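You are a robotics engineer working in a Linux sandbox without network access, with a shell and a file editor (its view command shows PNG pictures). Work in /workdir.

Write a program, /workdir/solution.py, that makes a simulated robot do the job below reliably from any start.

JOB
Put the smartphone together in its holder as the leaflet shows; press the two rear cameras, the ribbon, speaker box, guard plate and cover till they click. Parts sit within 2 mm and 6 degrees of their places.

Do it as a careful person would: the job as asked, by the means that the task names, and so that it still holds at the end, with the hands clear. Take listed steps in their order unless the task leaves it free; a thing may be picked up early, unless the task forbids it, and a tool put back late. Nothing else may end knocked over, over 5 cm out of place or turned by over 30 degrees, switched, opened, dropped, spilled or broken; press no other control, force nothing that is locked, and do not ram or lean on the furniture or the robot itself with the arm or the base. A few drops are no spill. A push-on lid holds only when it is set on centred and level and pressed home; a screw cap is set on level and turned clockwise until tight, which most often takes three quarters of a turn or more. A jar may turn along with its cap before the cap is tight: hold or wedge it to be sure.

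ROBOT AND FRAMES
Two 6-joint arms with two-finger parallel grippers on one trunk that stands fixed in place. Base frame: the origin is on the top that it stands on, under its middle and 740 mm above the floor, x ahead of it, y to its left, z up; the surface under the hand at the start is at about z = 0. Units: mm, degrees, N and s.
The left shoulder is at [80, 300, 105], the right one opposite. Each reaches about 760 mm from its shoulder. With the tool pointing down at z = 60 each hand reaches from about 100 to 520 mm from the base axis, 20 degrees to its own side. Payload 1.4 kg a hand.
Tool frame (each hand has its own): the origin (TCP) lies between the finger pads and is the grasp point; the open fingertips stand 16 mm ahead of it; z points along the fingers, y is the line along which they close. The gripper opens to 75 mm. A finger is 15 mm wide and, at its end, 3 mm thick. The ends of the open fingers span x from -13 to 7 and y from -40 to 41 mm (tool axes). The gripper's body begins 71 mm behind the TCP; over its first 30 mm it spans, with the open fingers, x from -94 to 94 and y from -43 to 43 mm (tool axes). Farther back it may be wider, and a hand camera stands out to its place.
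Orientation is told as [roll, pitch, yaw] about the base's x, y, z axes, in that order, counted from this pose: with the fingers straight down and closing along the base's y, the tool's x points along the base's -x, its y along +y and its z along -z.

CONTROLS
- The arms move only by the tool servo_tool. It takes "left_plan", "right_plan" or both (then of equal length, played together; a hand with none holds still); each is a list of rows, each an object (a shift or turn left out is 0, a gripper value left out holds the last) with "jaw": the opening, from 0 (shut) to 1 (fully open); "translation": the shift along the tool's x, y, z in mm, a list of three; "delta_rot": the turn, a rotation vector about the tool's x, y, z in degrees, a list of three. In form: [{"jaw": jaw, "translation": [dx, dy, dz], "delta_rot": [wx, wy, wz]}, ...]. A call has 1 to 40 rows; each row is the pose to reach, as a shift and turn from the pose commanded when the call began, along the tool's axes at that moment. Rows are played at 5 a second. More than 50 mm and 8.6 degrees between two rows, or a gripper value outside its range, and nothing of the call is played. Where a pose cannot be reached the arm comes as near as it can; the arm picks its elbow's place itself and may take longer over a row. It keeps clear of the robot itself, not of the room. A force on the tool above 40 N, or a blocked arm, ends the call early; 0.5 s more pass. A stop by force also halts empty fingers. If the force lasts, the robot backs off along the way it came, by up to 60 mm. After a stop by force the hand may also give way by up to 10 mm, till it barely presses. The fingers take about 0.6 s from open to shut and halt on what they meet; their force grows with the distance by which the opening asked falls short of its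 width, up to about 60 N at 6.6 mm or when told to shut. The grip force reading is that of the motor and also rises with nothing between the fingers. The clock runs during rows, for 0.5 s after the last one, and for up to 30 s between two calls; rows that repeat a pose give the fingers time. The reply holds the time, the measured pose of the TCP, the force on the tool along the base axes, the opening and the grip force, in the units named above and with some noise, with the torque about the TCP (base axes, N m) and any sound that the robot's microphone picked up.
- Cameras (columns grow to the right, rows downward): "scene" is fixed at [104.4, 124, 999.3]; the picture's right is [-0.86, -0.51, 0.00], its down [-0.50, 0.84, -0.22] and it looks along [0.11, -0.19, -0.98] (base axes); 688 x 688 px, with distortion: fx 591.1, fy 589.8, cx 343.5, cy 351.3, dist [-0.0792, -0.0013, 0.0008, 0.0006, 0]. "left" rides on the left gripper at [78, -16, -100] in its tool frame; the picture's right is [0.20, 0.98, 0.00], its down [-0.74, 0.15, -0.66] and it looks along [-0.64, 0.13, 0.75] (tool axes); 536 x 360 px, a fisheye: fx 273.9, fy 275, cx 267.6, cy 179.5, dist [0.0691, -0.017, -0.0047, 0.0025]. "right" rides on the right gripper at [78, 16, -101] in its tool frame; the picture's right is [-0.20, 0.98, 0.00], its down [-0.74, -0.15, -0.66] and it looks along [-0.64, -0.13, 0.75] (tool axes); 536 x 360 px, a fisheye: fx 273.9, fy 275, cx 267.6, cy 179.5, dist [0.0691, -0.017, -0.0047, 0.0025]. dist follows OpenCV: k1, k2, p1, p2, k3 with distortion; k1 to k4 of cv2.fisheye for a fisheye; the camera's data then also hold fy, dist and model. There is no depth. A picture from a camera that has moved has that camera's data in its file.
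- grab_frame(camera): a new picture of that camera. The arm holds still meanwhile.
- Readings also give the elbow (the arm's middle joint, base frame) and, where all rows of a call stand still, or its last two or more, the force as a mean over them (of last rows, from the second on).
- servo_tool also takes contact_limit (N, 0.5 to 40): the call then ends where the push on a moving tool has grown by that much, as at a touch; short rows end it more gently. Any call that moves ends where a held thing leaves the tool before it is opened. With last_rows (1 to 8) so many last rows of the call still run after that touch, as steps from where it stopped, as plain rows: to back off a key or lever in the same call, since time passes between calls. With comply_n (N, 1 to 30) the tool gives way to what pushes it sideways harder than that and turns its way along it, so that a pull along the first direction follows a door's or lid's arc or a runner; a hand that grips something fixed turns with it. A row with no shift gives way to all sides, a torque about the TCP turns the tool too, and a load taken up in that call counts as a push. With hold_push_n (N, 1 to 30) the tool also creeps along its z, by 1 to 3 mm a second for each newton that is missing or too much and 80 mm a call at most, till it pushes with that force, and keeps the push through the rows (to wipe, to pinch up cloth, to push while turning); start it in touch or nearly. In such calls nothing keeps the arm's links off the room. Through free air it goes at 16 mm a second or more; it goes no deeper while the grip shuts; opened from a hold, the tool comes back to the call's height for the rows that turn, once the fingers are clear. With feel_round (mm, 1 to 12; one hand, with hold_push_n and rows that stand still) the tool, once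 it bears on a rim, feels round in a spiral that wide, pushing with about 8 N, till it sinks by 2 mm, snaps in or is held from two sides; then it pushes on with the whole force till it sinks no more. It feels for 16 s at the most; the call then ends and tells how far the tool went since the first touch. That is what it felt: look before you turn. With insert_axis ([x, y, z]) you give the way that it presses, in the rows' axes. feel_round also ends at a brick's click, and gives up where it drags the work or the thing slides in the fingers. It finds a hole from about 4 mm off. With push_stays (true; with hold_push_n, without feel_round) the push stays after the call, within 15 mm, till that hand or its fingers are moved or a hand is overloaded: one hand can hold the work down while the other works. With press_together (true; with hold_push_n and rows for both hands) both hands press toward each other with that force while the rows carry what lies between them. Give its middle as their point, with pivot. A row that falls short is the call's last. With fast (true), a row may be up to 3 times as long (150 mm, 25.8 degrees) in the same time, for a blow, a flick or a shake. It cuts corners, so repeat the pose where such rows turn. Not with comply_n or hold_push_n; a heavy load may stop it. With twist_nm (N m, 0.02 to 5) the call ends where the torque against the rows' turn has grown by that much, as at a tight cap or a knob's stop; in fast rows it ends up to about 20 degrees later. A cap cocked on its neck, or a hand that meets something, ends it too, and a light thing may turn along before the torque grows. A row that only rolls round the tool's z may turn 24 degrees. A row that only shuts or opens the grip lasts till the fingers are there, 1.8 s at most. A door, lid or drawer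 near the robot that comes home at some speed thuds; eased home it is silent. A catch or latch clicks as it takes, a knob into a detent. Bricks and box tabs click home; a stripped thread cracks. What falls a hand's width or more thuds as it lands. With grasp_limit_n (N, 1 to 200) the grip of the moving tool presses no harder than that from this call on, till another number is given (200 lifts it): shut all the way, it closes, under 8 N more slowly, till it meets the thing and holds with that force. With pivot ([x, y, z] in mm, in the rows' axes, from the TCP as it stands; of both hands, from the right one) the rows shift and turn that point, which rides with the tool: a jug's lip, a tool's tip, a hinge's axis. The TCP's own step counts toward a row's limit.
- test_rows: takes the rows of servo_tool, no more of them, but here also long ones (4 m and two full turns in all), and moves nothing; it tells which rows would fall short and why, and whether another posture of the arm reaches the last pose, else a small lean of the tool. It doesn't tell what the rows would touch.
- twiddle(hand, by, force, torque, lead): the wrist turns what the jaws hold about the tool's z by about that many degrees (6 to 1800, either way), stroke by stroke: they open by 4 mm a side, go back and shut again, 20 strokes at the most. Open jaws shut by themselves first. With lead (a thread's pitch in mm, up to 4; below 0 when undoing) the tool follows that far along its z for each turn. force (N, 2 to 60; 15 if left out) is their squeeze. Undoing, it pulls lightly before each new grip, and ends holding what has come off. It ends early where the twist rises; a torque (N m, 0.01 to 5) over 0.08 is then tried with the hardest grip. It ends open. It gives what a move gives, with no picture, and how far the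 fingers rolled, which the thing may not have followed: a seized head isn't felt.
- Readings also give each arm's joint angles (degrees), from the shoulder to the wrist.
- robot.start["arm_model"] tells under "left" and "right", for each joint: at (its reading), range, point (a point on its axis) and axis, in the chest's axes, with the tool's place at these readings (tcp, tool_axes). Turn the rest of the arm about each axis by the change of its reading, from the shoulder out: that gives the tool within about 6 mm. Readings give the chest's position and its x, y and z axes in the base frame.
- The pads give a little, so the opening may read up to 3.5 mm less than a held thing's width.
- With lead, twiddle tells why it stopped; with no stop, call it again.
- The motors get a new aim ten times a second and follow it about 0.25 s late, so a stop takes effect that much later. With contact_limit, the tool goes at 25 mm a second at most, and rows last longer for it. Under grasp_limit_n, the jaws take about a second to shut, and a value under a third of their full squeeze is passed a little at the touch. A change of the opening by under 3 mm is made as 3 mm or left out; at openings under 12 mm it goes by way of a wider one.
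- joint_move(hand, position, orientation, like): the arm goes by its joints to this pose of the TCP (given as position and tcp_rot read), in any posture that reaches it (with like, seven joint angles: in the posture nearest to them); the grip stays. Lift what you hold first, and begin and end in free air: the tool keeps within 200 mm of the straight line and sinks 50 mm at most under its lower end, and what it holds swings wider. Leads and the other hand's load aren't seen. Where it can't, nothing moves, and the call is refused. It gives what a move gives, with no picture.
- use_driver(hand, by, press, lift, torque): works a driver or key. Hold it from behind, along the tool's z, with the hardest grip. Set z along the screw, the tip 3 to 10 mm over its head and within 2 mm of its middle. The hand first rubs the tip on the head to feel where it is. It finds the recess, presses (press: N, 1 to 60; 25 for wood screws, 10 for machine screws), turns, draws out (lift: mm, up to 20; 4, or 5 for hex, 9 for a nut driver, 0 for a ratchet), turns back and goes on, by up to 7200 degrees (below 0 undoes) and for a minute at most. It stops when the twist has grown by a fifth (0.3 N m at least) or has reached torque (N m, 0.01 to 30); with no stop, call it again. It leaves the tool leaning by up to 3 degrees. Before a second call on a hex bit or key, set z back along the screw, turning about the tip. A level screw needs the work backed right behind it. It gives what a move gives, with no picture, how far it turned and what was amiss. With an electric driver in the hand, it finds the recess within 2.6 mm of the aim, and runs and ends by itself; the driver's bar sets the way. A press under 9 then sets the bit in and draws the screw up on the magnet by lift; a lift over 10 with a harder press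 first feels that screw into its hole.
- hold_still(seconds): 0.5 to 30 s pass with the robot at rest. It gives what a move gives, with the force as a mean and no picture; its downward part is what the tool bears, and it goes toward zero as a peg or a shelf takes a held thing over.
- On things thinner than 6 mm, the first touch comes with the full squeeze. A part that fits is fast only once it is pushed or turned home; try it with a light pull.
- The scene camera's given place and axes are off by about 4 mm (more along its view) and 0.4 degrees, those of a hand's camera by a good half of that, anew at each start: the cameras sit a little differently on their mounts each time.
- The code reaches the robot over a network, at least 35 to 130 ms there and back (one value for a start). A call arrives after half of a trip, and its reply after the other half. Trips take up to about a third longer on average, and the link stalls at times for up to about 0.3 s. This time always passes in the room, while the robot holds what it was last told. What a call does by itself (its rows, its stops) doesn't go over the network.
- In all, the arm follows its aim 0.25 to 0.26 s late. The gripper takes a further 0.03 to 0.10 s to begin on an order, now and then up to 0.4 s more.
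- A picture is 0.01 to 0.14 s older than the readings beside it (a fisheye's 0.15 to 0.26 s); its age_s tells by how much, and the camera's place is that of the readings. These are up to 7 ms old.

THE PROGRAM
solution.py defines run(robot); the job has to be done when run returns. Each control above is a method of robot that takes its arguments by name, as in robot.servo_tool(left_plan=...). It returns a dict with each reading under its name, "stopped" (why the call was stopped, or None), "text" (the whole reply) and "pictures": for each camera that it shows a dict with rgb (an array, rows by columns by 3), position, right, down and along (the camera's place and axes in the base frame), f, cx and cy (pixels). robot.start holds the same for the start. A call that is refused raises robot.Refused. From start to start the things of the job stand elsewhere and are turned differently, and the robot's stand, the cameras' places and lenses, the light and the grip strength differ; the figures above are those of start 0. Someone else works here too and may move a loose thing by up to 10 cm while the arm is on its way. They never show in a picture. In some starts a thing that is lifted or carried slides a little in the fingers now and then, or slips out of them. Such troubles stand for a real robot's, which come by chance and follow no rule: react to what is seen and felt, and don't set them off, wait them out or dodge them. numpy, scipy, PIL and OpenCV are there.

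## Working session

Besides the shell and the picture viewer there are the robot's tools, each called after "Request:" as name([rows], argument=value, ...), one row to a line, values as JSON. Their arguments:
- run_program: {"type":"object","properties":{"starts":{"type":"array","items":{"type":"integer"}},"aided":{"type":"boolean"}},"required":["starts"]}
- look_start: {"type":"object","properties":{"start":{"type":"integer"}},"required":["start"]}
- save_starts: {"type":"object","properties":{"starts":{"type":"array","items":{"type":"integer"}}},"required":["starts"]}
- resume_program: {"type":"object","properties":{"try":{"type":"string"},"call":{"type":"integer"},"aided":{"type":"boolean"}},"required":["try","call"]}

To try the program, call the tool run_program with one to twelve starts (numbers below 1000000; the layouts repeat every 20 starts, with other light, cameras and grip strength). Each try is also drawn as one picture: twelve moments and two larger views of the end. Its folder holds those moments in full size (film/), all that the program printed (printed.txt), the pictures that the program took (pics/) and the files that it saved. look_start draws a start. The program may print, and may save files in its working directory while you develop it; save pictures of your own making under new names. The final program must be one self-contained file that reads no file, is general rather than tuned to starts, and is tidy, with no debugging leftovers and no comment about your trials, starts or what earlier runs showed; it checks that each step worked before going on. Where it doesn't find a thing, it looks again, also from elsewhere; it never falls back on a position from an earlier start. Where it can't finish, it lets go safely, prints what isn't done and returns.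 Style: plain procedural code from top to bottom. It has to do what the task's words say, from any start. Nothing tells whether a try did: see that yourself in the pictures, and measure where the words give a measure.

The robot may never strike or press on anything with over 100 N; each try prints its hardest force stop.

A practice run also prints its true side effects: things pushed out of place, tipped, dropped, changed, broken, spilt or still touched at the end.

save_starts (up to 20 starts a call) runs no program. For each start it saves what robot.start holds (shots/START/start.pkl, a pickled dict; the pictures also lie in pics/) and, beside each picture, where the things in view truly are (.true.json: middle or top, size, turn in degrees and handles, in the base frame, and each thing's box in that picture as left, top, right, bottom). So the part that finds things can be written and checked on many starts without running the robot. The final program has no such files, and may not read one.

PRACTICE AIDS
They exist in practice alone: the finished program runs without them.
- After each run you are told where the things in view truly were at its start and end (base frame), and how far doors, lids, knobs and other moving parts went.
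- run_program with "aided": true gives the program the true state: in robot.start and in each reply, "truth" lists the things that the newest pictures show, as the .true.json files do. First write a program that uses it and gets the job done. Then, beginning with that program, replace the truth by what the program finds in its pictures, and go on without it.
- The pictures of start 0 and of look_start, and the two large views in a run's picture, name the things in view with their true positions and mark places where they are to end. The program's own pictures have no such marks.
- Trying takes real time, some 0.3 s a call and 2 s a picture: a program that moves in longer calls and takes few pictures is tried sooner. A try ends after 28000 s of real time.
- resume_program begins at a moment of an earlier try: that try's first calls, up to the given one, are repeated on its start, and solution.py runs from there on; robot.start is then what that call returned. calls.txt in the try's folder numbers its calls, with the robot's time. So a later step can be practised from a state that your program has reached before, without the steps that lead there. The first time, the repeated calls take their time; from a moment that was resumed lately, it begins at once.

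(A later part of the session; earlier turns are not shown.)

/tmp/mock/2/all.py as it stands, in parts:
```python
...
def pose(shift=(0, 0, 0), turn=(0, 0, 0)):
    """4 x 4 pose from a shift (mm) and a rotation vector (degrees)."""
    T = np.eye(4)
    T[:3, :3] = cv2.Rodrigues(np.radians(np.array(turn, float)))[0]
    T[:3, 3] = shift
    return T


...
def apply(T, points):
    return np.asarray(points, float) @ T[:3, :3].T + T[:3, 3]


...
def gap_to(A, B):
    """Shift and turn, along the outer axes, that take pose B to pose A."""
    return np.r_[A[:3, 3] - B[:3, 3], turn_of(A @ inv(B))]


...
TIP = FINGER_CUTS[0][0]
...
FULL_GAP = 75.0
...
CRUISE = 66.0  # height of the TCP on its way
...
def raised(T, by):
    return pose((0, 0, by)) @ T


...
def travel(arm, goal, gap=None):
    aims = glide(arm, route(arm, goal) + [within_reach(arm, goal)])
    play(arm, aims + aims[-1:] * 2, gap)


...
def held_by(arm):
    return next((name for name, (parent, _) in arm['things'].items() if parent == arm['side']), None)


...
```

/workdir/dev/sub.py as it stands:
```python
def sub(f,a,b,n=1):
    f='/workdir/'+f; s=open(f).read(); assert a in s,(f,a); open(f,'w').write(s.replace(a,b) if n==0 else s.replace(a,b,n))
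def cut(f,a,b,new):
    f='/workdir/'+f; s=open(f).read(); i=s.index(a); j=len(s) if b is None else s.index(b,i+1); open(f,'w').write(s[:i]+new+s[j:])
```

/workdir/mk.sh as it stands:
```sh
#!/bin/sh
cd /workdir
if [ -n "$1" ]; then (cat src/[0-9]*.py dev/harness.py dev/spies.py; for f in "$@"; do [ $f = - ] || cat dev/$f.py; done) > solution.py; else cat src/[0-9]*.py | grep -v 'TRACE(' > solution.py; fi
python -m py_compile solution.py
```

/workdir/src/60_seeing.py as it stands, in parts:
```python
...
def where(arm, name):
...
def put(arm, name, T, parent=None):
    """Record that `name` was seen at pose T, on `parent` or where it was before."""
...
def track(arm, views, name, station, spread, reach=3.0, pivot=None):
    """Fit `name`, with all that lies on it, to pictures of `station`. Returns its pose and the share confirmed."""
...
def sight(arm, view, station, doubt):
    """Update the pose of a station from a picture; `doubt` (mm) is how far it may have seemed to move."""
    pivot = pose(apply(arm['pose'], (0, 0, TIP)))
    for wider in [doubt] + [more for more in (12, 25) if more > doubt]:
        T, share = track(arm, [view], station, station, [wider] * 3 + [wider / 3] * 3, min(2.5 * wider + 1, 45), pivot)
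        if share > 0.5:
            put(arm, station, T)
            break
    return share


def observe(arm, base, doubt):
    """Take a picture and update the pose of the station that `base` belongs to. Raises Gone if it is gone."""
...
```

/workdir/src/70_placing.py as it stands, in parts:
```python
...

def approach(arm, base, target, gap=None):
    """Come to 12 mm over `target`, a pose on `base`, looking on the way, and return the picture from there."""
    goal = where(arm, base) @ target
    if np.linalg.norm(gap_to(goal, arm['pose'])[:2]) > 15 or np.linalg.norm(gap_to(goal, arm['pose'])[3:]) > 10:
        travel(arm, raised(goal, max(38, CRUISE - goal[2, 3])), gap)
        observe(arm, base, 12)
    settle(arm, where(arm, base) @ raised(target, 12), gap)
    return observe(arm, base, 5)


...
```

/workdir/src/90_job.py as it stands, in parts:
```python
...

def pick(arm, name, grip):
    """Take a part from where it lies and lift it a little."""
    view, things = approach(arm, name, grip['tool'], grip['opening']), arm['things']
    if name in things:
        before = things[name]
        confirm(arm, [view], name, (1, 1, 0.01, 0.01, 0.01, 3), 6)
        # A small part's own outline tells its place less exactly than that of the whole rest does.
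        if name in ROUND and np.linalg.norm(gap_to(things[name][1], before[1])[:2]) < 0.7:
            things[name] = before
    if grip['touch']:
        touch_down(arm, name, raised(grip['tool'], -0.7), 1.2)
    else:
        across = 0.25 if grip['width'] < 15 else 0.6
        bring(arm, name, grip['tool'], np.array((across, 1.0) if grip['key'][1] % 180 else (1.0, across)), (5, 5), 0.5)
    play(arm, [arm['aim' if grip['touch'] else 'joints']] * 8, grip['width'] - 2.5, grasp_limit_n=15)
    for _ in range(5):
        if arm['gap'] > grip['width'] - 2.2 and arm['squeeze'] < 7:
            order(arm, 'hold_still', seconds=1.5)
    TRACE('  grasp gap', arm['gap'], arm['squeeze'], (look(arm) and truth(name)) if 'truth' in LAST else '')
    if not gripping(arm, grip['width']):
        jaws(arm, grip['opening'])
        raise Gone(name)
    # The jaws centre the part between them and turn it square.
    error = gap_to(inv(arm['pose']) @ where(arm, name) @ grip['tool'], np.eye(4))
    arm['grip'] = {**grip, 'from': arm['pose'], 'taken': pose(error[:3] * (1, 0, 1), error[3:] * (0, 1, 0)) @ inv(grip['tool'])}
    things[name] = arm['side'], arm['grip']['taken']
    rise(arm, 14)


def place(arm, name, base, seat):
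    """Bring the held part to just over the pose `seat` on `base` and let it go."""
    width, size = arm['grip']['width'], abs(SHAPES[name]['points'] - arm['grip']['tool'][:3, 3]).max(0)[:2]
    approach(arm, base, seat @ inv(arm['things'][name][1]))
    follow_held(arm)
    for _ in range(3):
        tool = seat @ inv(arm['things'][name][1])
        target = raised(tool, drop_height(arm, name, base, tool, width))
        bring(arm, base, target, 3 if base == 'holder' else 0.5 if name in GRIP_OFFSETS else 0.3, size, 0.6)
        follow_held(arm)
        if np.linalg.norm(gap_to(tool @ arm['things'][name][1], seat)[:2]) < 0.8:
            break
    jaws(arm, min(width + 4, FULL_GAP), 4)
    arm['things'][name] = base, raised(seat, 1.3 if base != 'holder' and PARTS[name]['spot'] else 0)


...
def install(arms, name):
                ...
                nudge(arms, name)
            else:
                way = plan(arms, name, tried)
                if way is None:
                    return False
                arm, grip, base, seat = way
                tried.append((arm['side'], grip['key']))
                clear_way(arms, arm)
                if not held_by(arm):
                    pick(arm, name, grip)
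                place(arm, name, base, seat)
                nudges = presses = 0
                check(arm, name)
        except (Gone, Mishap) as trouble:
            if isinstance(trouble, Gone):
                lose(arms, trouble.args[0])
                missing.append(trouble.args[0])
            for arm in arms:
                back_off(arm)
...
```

```bash
cd /workdir && cat dev/sub.py && python - <<'E'
import sys; sys.path.insert(0,'dev')
from sub import *
sub('src/60_seeing.py','''    pivot = pose(apply(arm['pose'], (0, 0, TIP)))
    for wider in [doubt] + [more for more in (12, 25) if more > doubt]:
        T, share = track(arm, [view], station, station, [wider] * 3 + [wider / 3] * 3, min(2.5 * wider + 1, 45), pivot)
        if share > least:
            return T, share
    return None
''','''    pivot, best = pose(apply(arm['pose'], (0, 0, TIP))), (None, 0.0)
    for wider in (min(doubt, 5), 12, 25):
        T, share = track(arm, [view], station, station, [wider] * 3 + [wider / 3] * 3, min(2.5 * wider + 1, 45), pivot)
        if share > best[1] + 0.06:
            best = T, share
        if best[1] > (0.9 if wider < doubt else least):
            return best
    return None
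''')
sub('src/70_placing.py','''def approach(arm, base, target, gap=None):
    """Come to 12 mm over `target`, a pose on `base`, looking on the way, and return the picture from there."""
    goal = where(arm, base) @ target
    if np.linalg.norm(gap_to(goal, arm['pose'])[:2]) > 15 or np.linalg.norm(gap_to(goal, arm['pose'])[3:]) > 10:
        travel(arm, raised(goal, max(38, CRUISE - goal[2, 3])), gap)
        observe(arm, base, 12)
''','''def hover(arm, base, target, gap=None):
    """Travel to well over `target`, a pose on `base`, and look from there."""
    goal = where(arm, base) @ target
    travel(arm, raised(goal, max(38, CRUISE - goal[2, 3])), gap)
    observe(arm, base, 12)


def approach(arm, base, target, gap=None):
    """Come to 12 mm over `target`, a pose on `base`, looking on the way, and return the picture from there."""
    way = gap_to(where(arm, base) @ target, arm['pose'])
    if np.linalg.norm(way[:2]) > 15 or np.linalg.norm(way[3:]) > 10:
        hover(arm, base, target, gap)
''')
sub('src/90_job.py','''def place(arm, name, base, seat):''','''def fetch(arm, name, grip, base, seat):
    """Pick a part. The cover, once held, hides most of the holder, so that is sighted first from where it will go."""
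    if name == 'rear cover':
        hover(arm, base, seat @ grip['tool'], FULL_GAP)
    holder = where(arm, 'holder')
    pick(arm, name, grip)
    if name == 'rear cover':
        put(arm, 'holder', holder)


def place(arm, name, base, seat):''')
sub('src/90_job.py','''                    pick(arm, name, grip)
                place''','''                    fetch(arm, name, grip, base, seat)
                place''')
E
grep -n "def fetch" -A12 src/90_job.py
```

```text
def sub(f,a,b,n=1):
    f='/workdir/'+f; s=open(f).read(); assert a in s,(f,a); open(f,'w').write(s.replace(a,b) if n==0 else s.replace(a,b,n))
def cut(f,a,b,new):
    f='/workdir/'+f; s=open(f).read(); i=s.index(a); j=len(s) if b is None else s.index(b,i+1); open(f,'w').write(s[:i]+new+s[j:])
50:def fetch(arm, name, grip, base, seat):
51-    """Pick a part. The cover, once held, hides most of the holder, so that is sighted first from where it will go."""
52-    if name == 'rear cover':
53-        hover(arm, base, seat @ grip['tool'], FULL_GAP)
54-    holder = where(arm, 'holder')
55-    pick(arm, name, grip)
56-    if name == 'rear cover':
57-        put(arm, 'holder', holder)
58-
59-
60-def place(arm, name, base, seat):
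61-    """Bring the held part to just over the pose `seat` on `base` and let it go."""
62-    width, size = arm['grip']['width'], abs(SHAPES[name]['points'] - arm['grip']['tool'][:3, 3]).max(0)[:2]
```

```bash
cd /workdir && python - <<'E'
import sys; sys.path.insert(0,'dev')
from sub import *
cut('src/90_job.py','def fetch(','def place(','''def pick_cover(arm, grip, base, seat):
    """Once held, the cover hides most of the holder, so that is sighted beforehand from where the cover will go."""
    hover(arm, base, seat @ grip['tool'], FULL_GAP)
    holder = where(arm, 'holder')
    pick(arm, 'rear cover', grip)
    put(arm, 'holder', holder)


''')
sub('src/90_job.py','''                if not held_by(arm):
                    fetch(arm, name, grip, base, seat)
''','''                if name == 'rear cover' and not held_by(arm):
                    pick_cover(arm, grip, base, seat)
                elif not held_by(arm):
                    pick(arm, name, grip)
''')
E
(timeout 280 python dev/mock.py 12 only:cover > /tmp/m2.txt 2>&1 & timeout 280 python dev/mock.py 7 only:reader,cover off:cover:4,3,2 > /tmp/m4.txt 2>&1; wait); tail -n 3 /tmp/m2.txt; tail -n 3 /tmp/m4.txt; cut -c1-150 /tmp/mock/12/trace.txt | tail -n 22;  cut -c1-150 /tmp/mock/7/trace.txt | tail -n 22; ./mk.sh t7
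```

```text
   mock: landed rear cover [ 429.7  -161.05    0.      0.      0.    -90.02]
The phone is put together.
real s 48 cpu 46 calls 81 sim 101.2000000000009
The phone is put together.
real s 46 cpu 48 calls 99 sim 125.40000000000124
[14] spot holder [305. -91.   0.] [304.4  -91.04   0.     0.     0.   -90.02]
[19] spot rear cover [446. -87.   0.] [431.91 -79.07   0.     0.     0.    34.  ]
[24] spot large rest [ 310. -376.    0.] [ 295.99 -366.22    0.      0.      0.    -73.02]
[24] == rear cover
[24]   plan right (0, 0, 0) holder 
[32]   brought [-0.2  -0.31 -0.25  0.01  0.14 -0.06] calls 2
[33]   grasp gap 67.80000000000001 12 
[38]   held 1.00 [ 0.02  0.01 -0.02  0.02 -0.02 -0.04] gap 67.80000000000001 
[40]   brought [-0.13  0.2  -0.05  0.07  0.04  0.01] calls 2
[40]   held 1.00 [ 0.02  0.01 -0.03  0.01 -0.03 -0.04] gap 67.80000000000001 
[46]   examined 1.00 0.22 [ 70.05 125.1  -11.25   0.1   -0.01   0.03] 
[46]   plan right (180, 0, 0) frame 
[52]   onrest 1.00 0.19 [ 70.02 125.06   0.01]
[54]   brought [ 0.25  0.1   0.01  0.06 -0.05 -0.01] calls 2
[55]   grasp gap 67.80000000000001 12 
[60]   held 1.00 [ 0.02  0.01  0.06 -0.09 -0.04  0.02] gap 67.80000000000001 
[64]   brought [-0.09  0.32 -0.34  0.11  0.21  0.03] calls 4
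[64]   held 0.96 [ 0.03 -0.01  0.05 -0.05 -0.01 -0.01] gap 67.80000000000001 
[70]   examined 0.99 0.82 [-0.03  0.02  1.28  0.21 -0.09 -0.03] 
[70]   press
[76]   touched [ 0.    0.17 -0.06  0.06  0.   -0.02] calls 2
[77]    >> heard: snap
[40]   brought [-0.04 -0.03 -0.15 -0.06  0.03 -0.29] calls 4
[40]   held 1.00 [ 0.04 -0.02  0.06 -2.58 -0.09 -0.  ] gap 11.3 
[46]   examined 0.99 0.85 [-0.02  0.05  0.01 -0.24  0.05  0.  ] 
[46] == rear cover
[46]   plan right (0, 20, 0) frame 
[54]   brought [ 0.13 -0.11  0.08  0.04  0.06 -0.  ] calls 2
[55]   grasp gap 67.80000000000001 12 
[60]   held 1.00 [-0.   -0.04  0.19 -0.11  0.08  0.05] gap 67.80000000000001 
[64]   brought [ 0.28 -0.13  0.57 -0.02 -0.03 -0.01] calls 4
[64]   held 0.97 [ 0.06 -0.    0.08  0.07 -0.12  0.07] gap 67.80000000000001 
[70]   examined 0.61 0.74 [ 3.5   0.39  1.32  1.8  -1.4  -0.29] 
[70]   plan right (180, 0, 0) frame 
[74]   onrest 0.83 0.79 [4.29 2.83 1.78]
[76]   brought [ 0.31 -0.01  0.08 -0.04 -0.02  0.19] calls 2
[77]   grasp gap 67.80000000000001 12 
[80]   held 1.00 [-0.05  0.03 -0.41 -1.67  1.12  0.38] gap 67.80000000000001 
[82]   brought [-0.09  0.25 -0.03  0.04 -0.07  0.07] calls 2
[82]   held 0.96 [ 0.18  0.18  0.59 -1.9   0.31  0.53] gap 67.80000000000001 
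[88]   examined 0.99 0.82 [-0.04 -0.01  1.33  0.08 -0.12 -0.04] 
[88]   press
[94]   touched [-0.04 -0.07 -0.05 -0.02  0.06 -0.06] calls 2
[95]    >> heard: snap
```

Request:
run_program(starts=[600,601,603,604,605,607,608,610,612,614,617,618], aided=true)

```text
start 600: the program ran to its end; ended at 1064 s after 648 calls; force stops 0; side effects: none; picture: runs/036_start600/film.png
truly, at the start (base frame, mm): ear speaker middle [290.0, 238.0, 13.0], turned -92.0 degrees; selfie camera middle [287.0, 183.0, 13.0], turned -92.0 degrees; coin motor middle [391.0, -366.0, 13.0], turned -90.0 degrees; motherboard middle [375.0, 221.0, 12.0], turned -92.0 degrees; socket board middle [306.0, -273.0, 13.0], turned -90.0 degrees; pouch battery middle [391.0, -282.0, 13.0], turned -90.0 degrees; finger reader middle [285.0, 128.0, 12.0], turned -92.0 degrees; large camera middle [224.0, 225.0, 15.0], turned -92.0 degrees; small camera middle [221.0, 150.0, 14.0], turned -92.0 degrees; link ribbon middle [236.0, -315.0, 10.0], turned -90.0 degrees; speaker box middle [306.0, -353.0, 12.0], turned -90.0 degrees; guard plate middle [369.0, 141.0, 12.0], turned -92.0 degrees; rear cover middle [433.0, -97.0, 4.0], turned 99.0 degrees; large parts rest middle [321.0, -315.0, 6.0], turned -90.0 degrees; green slim plug middle [395.0, 406.0, 4.0], turned -90.0 degrees; small parts rest middle [302.0, 182.0, 6.0], turned -92.0 degrees
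truly, at the end (base frame, mm): motherboard middle [293.0, 3.0, 13.0], turned -90.0 degrees; socket board middle [285.0, -98.0, 13.0], turned -90.0 degrees; pouch battery middle [293.0, -49.0, 13.0], turned -90.0 degrees; finger reader middle [293.0, 10.0, 17.0], turned -90.0 degrees; large camera middle [316.0, 23.0, 15.0], turned -91.0 degrees; small camera middle [316.0, 8.0, 15.0], turned -91.0 degrees; link ribbon middle [273.0, -48.0, 15.0], turned -91.0 degrees; speaker box middle [302.0, -98.0, 16.0], turned -90.0 degrees; guard plate middle [285.0, 14.0, 16.0], turned -90.0 degrees; rear cover middle [293.0, -40.0, 16.0], turned -90.0 degrees; green dock lead middle [290.0, 425.0, 2.0]; yellow dock lead middle [290.0, 514.0, 2.0]; black dock lead middle [290.0, 601.0, 2.0]; green wide plug middle [394.0, 446.0, 4.0], turned -90.0 degrees; yellow round plug middle [397.0, 494.0, 5.0], turned -90.0 degrees; large parts rest middle [321.0, -315.0, 6.0], turned -90.0 degrees
The phone is put together.
real s 1662 cpu 121 calls 648 sim 1063.6

start 601: the program ran to its end; ended at 1041 s after 632 calls; force stops 0; side effects: none; picture: runs/036_start601/film.png
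truly, at the start (base frame, mm): ear speaker middle [305.0, 261.0, 13.0], turned -92.0 degrees; selfie camera middle [303.0, 206.0, 13.0], turned -92.0 degrees; coin motor middle [381.0, -345.0, 13.0], turned -88.0 degrees; motherboard middle [390.0, 245.0, 12.0], turned -92.0 degrees; socket board middle [292.0, -254.0, 13.0], turned -88.0 degrees; pouch battery middle [378.0, -261.0, 13.0], turned -88.0 degrees; finger reader middle [301.0, 151.0, 12.0], turned -92.0 degrees; large camera middle [239.0, 249.0, 15.0], turned -92.0 degrees; small camera middle [236.0, 174.0, 14.0], turned -92.0 degrees; link ribbon middle [224.0, -299.0, 10.0], turned -88.0 degrees; speaker box middle [295.0, -334.0, 12.0], turned -88.0 degrees; guard plate middle [384.0, 165.0, 12.0], turned -92.0 degrees; rear cover middle [462.0, -71.0, 4.0], turned 100.0 degrees; large parts rest middle [309.0, -296.0, 6.0], turned -88.0 degrees; green slim plug middle [395.0, 406.0, 4.0], turned -90.0 degrees; small parts rest middle [318.0, 205.0, 6.0], turned -92.0 degrees
truly, at the end (base frame, mm): coin motor middle [317.0, -98.0, 13.0], turned -91.0 degrees; motherboard middle [293.0, 3.0, 13.0], turned -90.0 degrees; socket board middle [286.0, -98.0, 13.0], turned -90.0 degrees; pouch battery middle [293.0, -49.0, 13.0], turned -90.0 degrees; finger reader middle [293.0, 10.0, 17.0], turned -91.0 degrees; large camera middle [316.0, 22.0, 15.0], turned -90.0 degrees; small camera middle [316.0, 8.0, 15.0], turned -90.0 degrees; link ribbon middle [273.0, -49.0, 15.0], turned -90.0 degrees; speaker box middle [324.0, -211.0, 5.0], turned -89.0 degrees; guard plate middle [285.0, 14.0, 16.0], turned -90.0 degrees; rear cover middle [293.0, -40.0, 16.0], turned -90.0 degrees; yellow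 dock lead middle [290.0, 514.0, 2.0]; green dock lead middle [290.0, 425.0, 2.0]; black dock lead middle [290.0, 601.0, 2.0]; large parts rest middle [309.0, -296.0, 6.0], turned -88.0 degrees; yellow round plug middle [397.0, 494.0, 5.0], turned -90.0 degrees
The phone is put together.
real s 1582 cpu 103 calls 632 sim 1041.0

start 603: the program ran to its end; ended at 3299 s after 1905 calls; force stops 0; side effects: none; picture: runs/036_start603/film.png
truly, at the start (base frame, mm): ear speaker middle [183.0, 144.0, 13.0], turned -60.0 degrees; selfie camera middle [210.0, 96.0, 13.0], turned -60.0 degrees; coin motor middle [336.0, -480.0, 13.0], turned -100.0 degrees; motherboard middle [264.0, 176.0, 12.0], turned -60.0 degrees; socket board middle [269.0, -373.0, 13.0], turned -100.0 degrees; pouch battery middle [351.0, -397.0, 13.0], turned -100.0 degrees; finger reader middle [238.0, 49.0, 12.0], turned -60.0 degrees; large camera middle [134.0, 98.0, 15.0], turned -60.0 degrees; small camera middle [172.0, 34.0, 14.0], turned -60.0 degrees; link ribbon middle [193.0, -402.0, 10.0], turned -100.0 degrees; speaker box middle [255.0, -451.0, 12.0], turned -100.0 degrees; guard plate middle [301.0, 105.0, 12.0], turned -60.0 degrees; rear cover middle [418.0, -168.0, 4.0], turned 84.0 degrees; green slim plug middle [395.0, 306.0, 4.0], turned -90.0 degrees; green wide plug middle [394.0, 346.0, 4.0], turned -90.0 degrees; yellow round plug middle [397.0, 394.0, 5.0], turned -90.0 degrees
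truly, at the end (base frame, mm): coin motor middle [317.0, -199.0, 13.0], turned -90.0 degrees; motherboard middle [277.0, 149.0, 5.0], turned -55.0 degrees; socket board middle [285.0, -198.0, 13.0], turned -90.0 degrees; pouch battery middle [292.0, -150.0, 13.0], turned -90.0 degrees; finger reader middle [292.0, -90.0, 17.0], turned -89.0 degrees; large camera middle [316.0, -78.0, 15.0], turned -90.0 degrees; small camera middle [316.0, -93.0, 15.0], turned -90.0 degrees; link ribbon middle [271.0, -149.0, 17.0], turned -94.0 degrees; speaker box middle [302.0, -198.0, 16.0], turned -90.0 degrees; guard plate middle [285.0, -86.0, 16.0], turned -90.0 degrees; rear cover middle [293.0, -141.0, 17.0], turned -90.0 degrees; black dock lead middle [290.0, 501.0, 2.0]; large parts rest middle [276.0, -417.0, 6.0], turned -100.0 degrees; yellow dock lead middle [290.0, 414.0, 2.0]; green dock lead middle [290.0, 325.0, 2.0]; yellow wide plug middle [394.0, 434.0, 4.0], turned -90.0 degrees
The phone is put together.
real s 5075 cpu 345 calls 1905 sim 3298.9

start 604: the program ran to its end; ended at 906 s after 533 calls; force stops 0; side effects: none; picture: runs/036_start604/film.png
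truly, at the start (base frame, mm): ear speaker middle [283.0, 344.0, 13.0], turned -83.0 degrees; selfie camera middle [290.0, 289.0, 13.0], turned -83.0 degrees; coin motor middle [350.0, -228.0, 13.0], turned -73.0 degrees; motherboard middle [369.0, 342.0, 12.0], turned -83.0 degrees; socket board middle [241.0, -164.0, 13.0], turned -73.0 degrees; pouch battery middle [325.0, -148.0, 13.0], turned -73.0 degrees; finger reader middle [297.0, 234.0, 12.0], turned -83.0 degrees; large camera middle [220.0, 320.0, 15.0], turned -83.0 degrees; small camera middle [230.0, 246.0, 14.0], turned -83.0 degrees; link ribbon middle [187.0, -225.0, 10.0], turned -73.0 degrees; speaker box middle [265.0, -240.0, 12.0], turned -73.0 degrees; guard plate middle [377.0, 262.0, 12.0], turned -83.0 degrees; rear cover middle [445.0, -10.0, 4.0], turned -176.0 degrees; small parts rest middle [304.0, 291.0, 6.0], turned -83.0 degrees; large parts rest middle [268.0, -199.0, 6.0], turned -73.0 degrees; green slim plug middle [395.0, 506.0, 4.0], turned -90.0 degrees
truly, at the end (base frame, mm): motherboard middle [293.0, 103.0, 13.0], turned -90.0 degrees; socket board middle [286.0, 2.0, 13.0], turned -90.0 degrees; pouch battery middle [293.0, 51.0, 13.0], turned -90.0 degrees; finger reader middle [293.0, 110.0, 17.0], turned -91.0 degrees; large camera middle [316.0, 122.0, 15.0], turned -90.0 degrees; small camera middle [316.0, 108.0, 15.0], turned -88.0 degrees; link ribbon middle [273.0, 51.0, 15.0], turned -88.0 degrees; speaker box middle [303.0, 2.0, 16.0], turned -92.0 degrees; guard plate middle [285.0, 114.0, 16.0], turned -90.0 degrees; rear cover middle [293.0, 60.0, 16.0], turned -90.0 degrees; green dock lead middle [290.0, 525.0, 2.0]; yellow dock lead middle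 [290.0, 614.0, 2.0]; green slim plug middle [395.0, 506.0, 4.0], turned -90.0 degrees; small parts rest middle [304.0, 291.0, 6.0], turned -83.0 degrees; green wide plug middle [394.0, 546.0, 4.0], turned -90.0 degrees; yellow round plug middle [397.0, 594.0, 5.0], turned -90.0 degrees
The phone is put together.
real s 1421 cpu 130 calls 533 sim 905.5

start 605: the program ran to its end; ended at 1006 s after 564 calls; force stops 0; side effects: none; picture: runs/036_start605/film.png
truly, at the start (base frame, mm): ear speaker middle [275.0, 32.0, 13.0], turned -110.0 degrees; coin motor middle [229.0, -583.0, 13.0], turned -110.0 degrees; motherboard middle [352.0, -10.0, 12.0], turned -110.0 degrees; socket board middle [180.0, -466.0, 13.0], turned -110.0 degrees; pouch battery middle [257.0, -504.0, 13.0], turned -110.0 degrees; finger reader middle [237.0, -72.0, 12.0], turned -110.0 degrees; large camera middle [209.0, 40.0, 15.0], turned -110.0 degrees; small camera middle [183.0, -30.0, 14.0], turned -110.0 degrees; link ribbon middle [100.0, -482.0, 10.0], turned -110.0 degrees; speaker box middle [154.0, -542.0, 12.0], turned -110.0 degrees; guard plate middle [321.0, -84.0, 12.0], turned -110.0 degrees; rear cover middle [381.0, -254.0, 6.0], turned -24.0 degrees; yellow wide plug middle [344.0, 284.0, 4.0], turned -90.0 degrees; black slim plug middle [345.0, 332.0, 4.0], turned -90.0 degrees; yellow round plug middle [347.0, 244.0, 5.0], turned -90.0 degrees; black wide plug middle [344.0, 372.0, 4.0], turned -90.0 degrees
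truly, at the end (base frame, mm): finger reader middle [243.0, -240.0, 17.0], turned -80.0 degrees; guard plate middle [235.0, -236.0, 16.0], turned -90.0 degrees; rear cover middle [243.0, -290.0, 16.0], turned -90.0 degrees; large parts rest middle [180.0, -511.0, 6.0], turned -110.0 degrees; black dock lead middle [240.0, 351.0, 2.0]; black wide plug middle [344.0, 372.0, 4.0], turned -90.0 degrees; yellow dock lead middle [240.0, 264.0, 2.0]; black slim plug middle [345.0, 332.0, 4.0], turned -90.0 degrees; yellow wide plug middle [344.0, 284.0, 4.0], turned -90.0 degrees; yellow round plug middle [347.0, 244.0, 5.0], turned -90.0 degrees; green dock lead middle [240.0, 175.0, 2.0]; green wide plug middle [344.0, 196.0, 4.0], turned -90.0 degrees; green slim plug middle [345.0, 156.0, 4.0], turned -90.0 degrees; smartphone leaflet middle [582.0, -290.0, 133.0], turned -90.0 degrees
The phone is put together.
real s 1594 cpu 153 calls 564 sim 1006.2

start 607: the simulator could not run this start; take another

start 608: the program ran to its end; ended at 1160 s after 718 calls; force stops 0; side effects: none; picture: runs/036_start608/film.png
truly, at the start (base frame, mm): ear speaker middle [217.0, 66.0, 13.0], turned -89.0 degrees; motherboard middle [303.0, 54.0, 12.0], turned -89.0 degrees; socket board middle [242.0, -429.0, 13.0], turned -87.0 degrees; pouch battery middle [328.0, -434.0, 13.0], turned -87.0 degrees; finger reader middle [219.0, -44.0, 12.0], turned -89.0 degrees; large camera middle [152.0, 50.0, 15.0], turned -89.0 degrees; small camera middle [153.0, -25.0, 14.0], turned -89.0 degrees; link ribbon middle [175.0, -475.0, 10.0], turned -87.0 degrees; speaker box middle [247.0, -508.0, 12.0], turned -87.0 degrees; guard plate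 middle [301.0, -26.0, 12.0], turned -89.0 degrees; rear cover middle [415.0, -255.0, 4.0], turned -88.0 degrees; yellow round plug middle [397.0, 294.0, 5.0], turned -90.0 degrees; yellow wide plug middle [394.0, 334.0, 4.0], turned -90.0 degrees; green wide plug middle [394.0, 246.0, 4.0], turned -90.0 degrees; black slim plug middle [395.0, 382.0, 4.0], turned -90.0 degrees; green slim plug middle [395.0, 206.0, 4.0], turned -90.0 degrees
truly, at the end (base frame, mm): ear speaker middle [286.0, -175.0, 13.0], turned -90.0 degrees; selfie camera middle [302.0, -175.0, 13.0], turned -90.0 degrees; motherboard middle [293.0, -196.0, 13.0], turned -90.0 degrees; socket board middle [286.0, -298.0, 13.0], turned -91.0 degrees; pouch battery middle [293.0, -249.0, 13.0], turned -90.0 degrees; finger reader middle [293.0, -190.0, 17.0], turned -88.0 degrees; large camera middle [316.0, -177.0, 15.0], turned -90.0 degrees; small camera middle [316.0, -192.0, 15.0], turned -91.0 degrees; link ribbon middle [273.0, -248.0, 15.0], turned -90.0 degrees; speaker box middle [303.0, -298.0, 16.0], turned -90.0 degrees; guard plate middle [285.0, -186.0, 16.0], turned -90.0 degrees; rear cover middle [293.0, -240.0, 16.0], turned -90.0 degrees; large parts rest middle [260.0, -470.0, 6.0], turned -87.0 degrees; black dock lead middle [290.0, 401.0, 2.0]; yellow dock lead middle [290.0, 314.0, 2.0]; black wide plug middle [394.0, 422.0, 4.0], turned -90.0 degrees
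The phone is put together.
real s 1844 cpu 146 calls 718 sim 1160.3

start 610: the program ran to its end; ended at 1033 s after 634 calls; force stops 0; side effects: none; picture: runs/036_start610/film.png
truly, at the start (base frame, mm): ear speaker middle [207.0, 43.0, 13.0], turned -67.0 degrees; selfie camera middle [229.0, -8.0, 13.0], turned -67.0 degrees; coin motor middle [286.0, -565.0, 13.0], turned -121.0 degrees; motherboard middle [292.0, 64.0, 12.0], turned -67.0 degrees; socket board middle [261.0, -441.0, 13.0], turned -121.0 degrees; pouch battery middle [329.0, -493.0, 13.0], turned -121.0 degrees; finger reader middle [250.0, -59.0, 12.0], turned -67.0 degrees; large camera middle [153.0, 4.0, 15.0], turned -67.0 degrees; small camera middle [182.0, -66.0, 14.0], turned -67.0 degrees; link ribbon middle [179.0, -442.0, 10.0], turned -121.0 degrees; speaker box middle [220.0, -510.0, 12.0], turned -121.0 degrees; guard plate middle [320.0, -11.0, 12.0], turned -67.0 degrees; rear cover middle [427.0, -212.0, 6.0], turned 156.0 degrees; yellow round plug middle [397.0, 294.0, 5.0], turned -90.0 degrees; yellow wide plug middle [394.0, 334.0, 4.0], turned -90.0 degrees; green wide plug middle [394.0, 246.0, 4.0], turned -90.0 degrees
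truly, at the end (base frame, mm): finger reader middle [293.0, -189.0, 17.0], turned -89.0 degrees; rear cover middle [293.0, -240.0, 16.0], turned -90.0 degrees; large parts rest middle [253.0, -485.0, 6.0], turned -121.0 degrees; black dock lead middle [290.0, 401.0, 2.0]; yellow dock lead middle [290.0, 314.0, 2.0]; black wide plug middle [394.0, 422.0, 4.0], turned -90.0 degrees; black slim plug middle [395.0, 382.0, 4.0], turned -90.0 degrees; yellow wide plug middle [394.0, 334.0, 4.0], turned -90.0 degrees; green dock lead middle [290.0, 225.0, 2.0]; yellow round plug middle [397.0, 294.0, 5.0], turned -90.0 degrees; green wide plug middle [394.0, 246.0, 4.0], turned -90.0 degrees; green slim plug middle [395.0, 206.0, 4.0], turned -90.0 degrees
The phone is put together.
real s 1611 cpu 126 calls 634 sim 1033.0

start 612: the program ran to its end; ended at 1048 s after 633 calls; force stops 0; side effects: none; picture: runs/036_start612/film.png
truly, at the start (base frame, mm): ear speaker middle [319.0, 228.0, 13.0], turned -98.0 degrees; selfie camera middle [311.0, 173.0, 13.0], turned -98.0 degrees; coin motor middle [378.0, -395.0, 13.0], turned -73.0 degrees; motherboard middle [402.0, 203.0, 12.0], turned -98.0 degrees; socket board middle [268.0, -331.0, 13.0], turned -73.0 degrees; pouch battery middle [353.0, -315.0, 13.0], turned -73.0 degrees; finger reader middle [303.0, 119.0, 12.0], turned -98.0 degrees; large camera middle [252.0, 222.0, 15.0], turned -98.0 degrees; small camera middle [242.0, 148.0, 14.0], turned -98.0 degrees; link ribbon middle [215.0, -392.0, 10.0], turned -73.0 degrees; speaker box middle [293.0, -407.0, 12.0], turned -73.0 degrees; guard plate middle [388.0, 124.0, 12.0], turned -98.0 degrees; rear cover middle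 [432.0, -79.0, 6.0], turned 34.0 degrees; green slim plug middle [395.0, 356.0, 4.0], turned -90.0 degrees; green wide plug middle [394.0, 396.0, 4.0], turned -90.0 degrees; large parts rest middle [296.0, -366.0, 6.0], turned -73.0 degrees
truly, at the end (base frame, mm): motherboard middle [293.0, -46.0, 13.0], turned -90.0 degrees; pouch battery middle [292.0, -99.0, 13.0], turned -90.0 degrees; finger reader middle [293.0, -40.0, 17.0], turned -90.0 degrees; large camera middle [316.0, -27.0, 15.0], turned -90.0 degrees; small camera middle [316.0, -42.0, 15.0], turned -91.0 degrees; link ribbon middle [273.0, -98.0, 15.0], turned -90.0 degrees; speaker box middle [302.0, -148.0, 16.0], turned -90.0 degrees; guard plate middle [285.0, -36.0, 16.0], turned -90.0 degrees; rear cover middle [293.0, -90.0, 16.0], turned -90.0 degrees; yellow dock lead middle [290.0, 464.0, 2.0]; green dock lead middle [290.0, 375.0, 2.0]; black dock lead middle [290.0, 551.0, 2.0]; large parts rest middle [296.0, -366.0, 6.0], turned -73.0 degrees; yellow round plug middle [397.0, 444.0, 5.0], turned -90.0 degrees; yellow wide plug middle [394.0, 484.0, 4.0], turned -90.0 degrees; green wide plug middle [394.0, 396.0, 4.0], turned -90.0 degrees
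The phone is put together.
real s 1624 cpu 123 calls 633 sim 1048.2

start 614: the program ran to its end; ended at 1153 s after 652 calls; force stops 0; side effects: none; picture: runs/036_start614/film.png
truly, at the start (base frame, mm): ear speaker middle [221.0, 235.0, 13.0], turned -84.0 degrees; selfie camera middle [227.0, 180.0, 13.0], turned -84.0 degrees; coin motor middle [421.0, -392.0, 13.0], turned -98.0 degrees; motherboard middle [308.0, 231.0, 12.0], turned -84.0 degrees; socket board middle [350.0, -287.0, 13.0], turned -98.0 degrees; pouch battery middle [433.0, -309.0, 13.0], turned -98.0 degrees; finger reader middle [232.0, 126.0, 12.0], turned -84.0 degrees; large camera middle [158.0, 214.0, 15.0], turned -84.0 degrees; small camera middle [165.0, 139.0, 14.0], turned -84.0 degrees; link ribbon middle [275.0, -319.0, 10.0], turned -98.0 degrees; speaker box middle [339.0, -367.0, 12.0], turned -98.0 degrees; guard plate middle [313.0, 151.0, 12.0], turned -84.0 degrees; rear cover middle [459.0, -27.0, 4.0], turned -79.0 degrees; green slim plug middle [395.0, 356.0, 4.0], turned -90.0 degrees; large parts rest middle [359.0, -331.0, 6.0], turned -98.0 degrees; green wide plug middle [394.0, 396.0, 4.0], turned -90.0 degrees
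truly, at the end (base frame, mm): motherboard middle [293.0, -46.0, 13.0], turned -90.0 degrees; socket board middle [286.0, -148.0, 13.0], turned -91.0 degrees; pouch battery middle [293.0, -99.0, 13.0], turned -90.0 degrees; finger reader middle [293.0, -40.0, 17.0], turned -92.0 degrees; large camera middle [316.0, -28.0, 15.0], turned -90.0 degrees; small camera middle [316.0, -42.0, 15.0], turned -91.0 degrees; link ribbon middle [273.0, -98.0, 15.0], turned -90.0 degrees; speaker box middle [302.0, -148.0, 16.0], turned -91.0 degrees; guard plate middle [285.0, -36.0, 16.0], turned -90.0 degrees; rear cover middle [293.0, -90.0, 16.0], turned -90.0 degrees; yellow dock lead middle [290.0, 464.0, 2.0]; black dock lead middle [290.0, 551.0, 2.0]; green dock lead middle [290.0, 375.0, 2.0]; yellow wide plug middle [394.0, 484.0, 4.0], turned -90.0 degrees; yellow round plug middle [397.0, 444.0, 5.0], turned -90.0 degrees; large parts rest middle [359.0, -331.0, 6.0], turned -98.0 degrees
The phone is put together.
real s 1757 cpu 153 calls 652 sim 1152.6

start 617: the program ran to its end; ended at 1003 s after 619 calls; force stops 0; side effects: none; picture: runs/036_start617/film.png
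truly, at the start (base frame, mm): ear speaker middle [311.0, 262.0, 13.0], turned -112.0 degrees; selfie camera middle [291.0, 211.0, 13.0], turned -112.0 degrees; coin motor middle [405.0, -310.0, 13.0], turned -66.0 degrees; motherboard middle [386.0, 219.0, 12.0], turned -112.0 degrees; socket board middle [289.0, -258.0, 13.0], turned -66.0 degrees; pouch battery middle [372.0, -233.0, 13.0], turned -66.0 degrees; finger reader middle [271.0, 160.0, 12.0], turned -112.0 degrees; large camera middle [245.0, 272.0, 15.0], turned -112.0 degrees; small camera middle [218.0, 202.0, 14.0], turned -112.0 degrees; link ribbon middle [242.0, -324.0, 10.0], turned -66.0 degrees; speaker box middle [322.0, -331.0, 12.0], turned -66.0 degrees; guard plate middle [354.0, 145.0, 12.0], turned -112.0 degrees; rear cover middle [459.0, -27.0, 4.0], turned -101.0 degrees; large parts rest middle [320.0, -290.0, 6.0], turned -66.0 degrees; green slim plug middle [395.0, 406.0, 4.0], turned -90.0 degrees; small parts rest middle [305.0, 205.0, 6.0], turned -112.0 degrees
truly, at the end (base frame, mm): motherboard middle [293.0, 3.0, 13.0], turned -90.0 degrees; pouch battery middle [293.0, -50.0, 13.0], turned -90.0 degrees; finger reader middle [293.0, 10.0, 17.0], turned -85.0 degrees; large camera middle [316.0, 22.0, 15.0], turned -88.0 degrees; small camera middle [316.0, 7.0, 15.0], turned -90.0 degrees; link ribbon middle [273.0, -49.0, 15.0], turned -90.0 degrees; speaker box middle [303.0, -98.0, 16.0], turned -90.0 degrees; guard plate middle [285.0, 14.0, 16.0], turned -88.0 degrees; rear cover middle [293.0, -40.0, 16.0], turned -90.0 degrees; green dock lead middle [290.0, 425.0, 2.0]; yellow dock lead middle [290.0, 514.0, 2.0]; black dock lead middle [290.0, 601.0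, 2.0]; green wide plug middle [394.0, 446.0, 4.0], turned -90.0 degrees; yellow round plug middle [397.0, 494.0, 5.0], turned -90.0 degrees; green slim plug middle [395.0, 406.0, 4.0], turned -90.0 degrees; yellow wide plug middle [394.0, 534.0, 4.0], turned -90.0 degrees
The phone is put together.
real s 1563 cpu 122 calls 619 sim 1002.5

start 618: the program ran to its end; ended at 1148 s after 691 calls; force stops 0; side effects: none; picture: runs/036_start618/film.png
truly, at the start (base frame, mm): ear speaker middle [230.0, 349.0, 13.0], turned -79.0 degrees; selfie camera middle [241.0, 295.0, 13.0], turned -79.0 degrees; coin motor middle [324.0, -226.0, 13.0], turned -82.0 degrees; motherboard middle [317.0, 353.0, 12.0], turned -79.0 degrees; socket board middle [226.0, -145.0, 13.0], turned -82.0 degrees; pouch battery middle [312.0, -143.0, 13.0], turned -82.0 degrees; finger reader middle [251.0, 241.0, 12.0], turned -79.0 degrees; large camera middle [169.0, 322.0, 15.0], turned -79.0 degrees; small camera middle [183.0, 248.0, 14.0], turned -79.0 degrees; link ribbon middle [163.0, -196.0, 10.0], turned -82.0 degrees; speaker box middle [238.0, -224.0, 12.0], turned -82.0 degrees; guard plate middle [329.0, 273.0, 12.0], turned -79.0 degrees; rear cover middle [146.0, 89.0, 4.0], turned 130.0 degrees; small parts rest middle [255.0, 298.0, 6.0], turned -79.0 degrees; large parts rest middle [247.0, -184.0, 6.0], turned -82.0 degrees; green slim plug middle [395.0, 506.0, 4.0], turned -90.0 degrees
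truly, at the end (base frame, mm): finger reader middle [293.0, 110.0, 17.0], turned -89.0 degrees; guard plate middle [285.0, 114.0, 16.0], turned -90.0 degrees; rear cover middle [293.0, 60.0, 16.0], turned -90.0 degrees; green dock lead middle [290.0, 525.0, 2.0]; small parts rest middle [255.0, 298.0, 6.0], turned -79.0 degrees; yellow dock lead middle [290.0, 614.0, 2.0]; green slim plug middle [395.0, 506.0, 4.0], turned -90.0 degrees; green wide plug middle [394.0, 546.0, 4.0], turned -90.0 degrees; yellow round plug middle [397.0, 594.0, 5.0], turned -90.0 degrees; black dock lead middle [290.0, 701.0, 2.0]; yellow wide plug middle [394.0, 634.0, 4.0], turned -90.0 degrees; large parts rest middle [247.0, -184.0, 6.0], turned -82.0 degrees; black slim plug middle [395.0, 682.0, 4.0], turned -90.0 degrees; black wide plug middle [394.0, 722.0, 4.0], turned -90.0 degrees
The phone is put together.
real s 1801 cpu 141 calls 691 sim 1147.8
```

```bash
cd /workdir; ls -la --time-style=full-iso runs | tail -n 14; ls runs/036_start607 2>/dev/null; for d in runs/036*; do echo $d $(grep -c DROPPED $d/trace.txt) $(grep FAILED $d/trace.txt); done
```

```text
drwxr-xr-x   4 agent agent 4096 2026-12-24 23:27:08.792793806 +0000 035_start518
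drwxr-xr-x   4 agent agent 4096 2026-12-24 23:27:05.688793692 +0000 035_start519
drwxr-xr-x   4 agent agent 4096 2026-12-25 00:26:55.340924891 +0000 036_start600
drwxr-xr-x   4 agent agent 4096 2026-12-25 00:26:47.348924599 +0000 036_start601
drwxr-xr-x   4 agent agent 4096 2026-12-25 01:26:05.729054655 +0000 036_start603
drwxr-xr-x   4 agent agent 4096 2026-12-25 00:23:29.768917378 +0000 036_start604
drwxr-xr-x   4 agent agent 4096 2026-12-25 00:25:39.704922127 +0000 036_start605
drwxr-xr-x   4 agent agent 4096 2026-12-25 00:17:59.764905316 +0000 036_start607
drwxr-xr-x   4 agent agent 4096 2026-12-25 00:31:09.224934170 +0000 036_start608
drwxr-xr-x   4 agent agent 4096 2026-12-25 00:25:52.280922586 +0000 036_start610
drwxr-xr-x   4 agent agent 4096 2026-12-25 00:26:50.100924700 +0000 036_start612
drwxr-xr-x   4 agent agent 4096 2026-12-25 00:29:46.260931138 +0000 036_start614
drwxr-xr-x   4 agent agent 4096 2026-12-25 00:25:42.452922227 +0000 036_start617
drwxr-xr-x   4 agent agent 4096 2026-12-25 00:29:13.980929958 +0000 036_start618
pics
printed.txt
solution.py
state_108.pkl
state_137.pkl
state_156.pkl
state_164.pkl
state_183.pkl
state_209.pkl
state_226.pkl
state_265.pkl
state_296.pkl
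state_338.pkl
state_366.pkl
state_44.pkl
state_75.pkl
trace.txt
runs/036_start600 8
runs/036_start601 8 [522] FAILED speaker box
runs/036_start603 8 [644] FAILED motherboard [1304] FAILED link ribbon [1901] FAILED rear cover
runs/036_start604 8
runs/036_start605 7
runs/036_start607 2
runs/036_start608 8
runs/036_start610 8
runs/036_start612 8
runs/036_start614 8
runs/036_start617 8
runs/036_start618 8
```

```bash
cd /workdir; cat runs/036_start607/printed.txt | tail -n 20; tail -n 22 runs/036_start607/trace.txt | cut -c1-200; ls -la --time-style=full-iso runs/036_start607 runs/036_start607/pics | tail -n 12; ls -la --time-style=full-iso runs/036_start607/trace.txt runs/036_start607/printed.txt; ps aux --sort=-%cpu | head -5; df -h /workdir | tail -n 1; free -m
```

```text
[330]   touched [-0.53 -2.89 -2.46 -0.56  0.04 -0.12] calls 8
[337]   grasp gap 30.2 0.6 TRUE tilt 0 z [4.0, 7.0] yaw -25.0
[338]   !! pick Gone('motherboard')
[338]   LOST motherboard
[342] spot motherboard [394.  12.   0.] 0.84 False {'name': 'motherboard', 'centre': [391.0, 21.0, 5.0], 'size': [32.0, 61.0, 3.0], 'yaw': -115.0, 'tilt': 0, 'foot_top_z': [4.0, 7.0]}
[344] spot motherboard [429. 122.  14.] 0.00 False {'name': 'motherboard', 'centre': [391.0, 21.0, 5.0], 'size': [32.0, 61.0, 3.0], 'yaw': -115.0, 'tilt': 0, 'foot_top_z': [4.0, 7.0]}
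[346] spot motherboard [469.  12.] 0.09 False {'name': 'motherboard', 'centre': [391.0, 21.0, 5.0], 'size': [32.0, 61.0, 3.0], 'yaw': -115.0, 'tilt': 0, 'foot_top_z': [4.0, 7.0]}
[348] spot motherboard [394.  87.] 0.50 False {'name': 'motherboard', 'centre': [391.0, 21.0, 5.0], 'size': [32.0, 61.0, 3.0], 'yaw': -115.0, 'tilt': 0, 'foot_top_z': [4.0, 7.0]}
[350] spot motherboard [319.  12.] 0.83 False {'name': 'motherboard', 'centre': [391.0, 21.0, 5.0], 'size': [32.0, 61.0, 3.0], 'yaw': -115.0, 'tilt': 0, 'foot_top_z': [4.0, 7.0]}
[352] spot motherboard [394. -63.] 0.98 False {'name': 'motherboard', 'centre': [391.0, 21.0, 5.0], 'size': [32.0, 61.0, 3.0], 'yaw': -115.0, 'tilt': 0, 'foot_top_z': [4.0, 7.0]}
[358]    sight small rest 8 0.5 0.59
[358]   examined 0.70 0.12 [-118.79   97.17   -5.79    1.34   -0.4   -24.8 ] TRUE tilt 0 z [4.0, 7.0] yaw -25.0
[358] spot motherboard [394.  12.   0.] 0.81 ('small rest', array([ 67.56,  43.52,   4.97,   0.75,  -0.42, -16.87]), array([ 393.07,   14.84,    7.9 ,    1.27,   -3.09, -111.34])) {'name': 'motherboar
[358]   plan right (90, -20, 0) frame touch
[362]   onrest 0.84 0.32 [109.65 -27.43 -16.98]
[364]    sight small rest 3 0.5 None
[364]    sight small rest 3 0.66 0.89
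[366]    sight small rest 3 0.5 None
[366]    sight small rest 3 0.66 None
[366]   !! observe Gone('small rest')
[366]   LOST small rest
[370] spot small rest [380. 104.   0.] False
-rw-r--r-- 1 agent agent    274 1970-01-01 00:00:00.000000000 +0000 404_right.json
-rw-r--r-- 1 agent agent 247049 1970-01-01 00:00:00.000000000 +0000 404_right.png
-rw-r--r-- 1 agent agent    272 1970-01-01 00:00:00.000000000 +0000 406_right.json
-rw-r--r-- 1 agent agent 243484 1970-01-01 00:00:00.000000000 +0000 406_right.png
-rw-r--r-- 1 agent agent    271 1970-01-01 00:00:00.000000000 +0000 409_right.json
-rw-r--r-- 1 agent agent 240253 1970-01-01 00:00:00.000000000 +0000 409_right.png
-rw-r--r-- 1 agent agent    271 1970-01-01 00:00:00.000000000 +0000 411_right.json
-rw-r--r-- 1 agent agent 238788 1970-01-01 00:00:00.000000000 +0000 411_right.png
-rw-r--r-- 1 agent agent    270 1970-01-01 00:00:00.000000000 +0000 413_right.json
-rw-r--r-- 1 agent agent 232882 1970-01-01 00:00:00.000000000 +0000 413_right.png
-rw-r--r-- 1 agent agent    272 1970-01-01 00:00:00.000000000 +0000 417_right.json
-rw-r--r-- 1 agent agent 254993 1970-01-01 00:00:00.000000000 +0000 417_right.png
-rw-r--r-- 1 agent agent     0 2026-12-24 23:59:17.456864297 +0000 runs/036_start607/printed.txt
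-rw-r--r-- 1 agent agent 14218 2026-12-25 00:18:13.432905816 +0000 runs/036_start607/trace.txt
USER       PID %CPU %MEM    VSZ   RSS TTY      STAT START   TIME COMMAND
root        51 14.5  0.0      0     0 ?        S    Dec24 145:47 [kswapd0]
root       353  0.9  0.0      0     0 ?        I<   Dec24   9:40 [kworker/1:1H-kblockd]
root         1  0.4  0.3  67396 14344 ?        S<Ll Dec24   4:08 /process_api --firecracker-init --addr 0.0.0.0:2024 --max-ws-buffer-size 32768 --block-local-connections --log-vsock-port 5002 --control-vsock-port 5001 --listen-vsock-port 2024 --tcp-readiness-only --auth-required
/dev/vda        252G   12G   70G  14% /
               total        used        free      shared  buff/cache   available
Mem:            3984         401        3433          13         396        3583
Swap:              0           0           0
```

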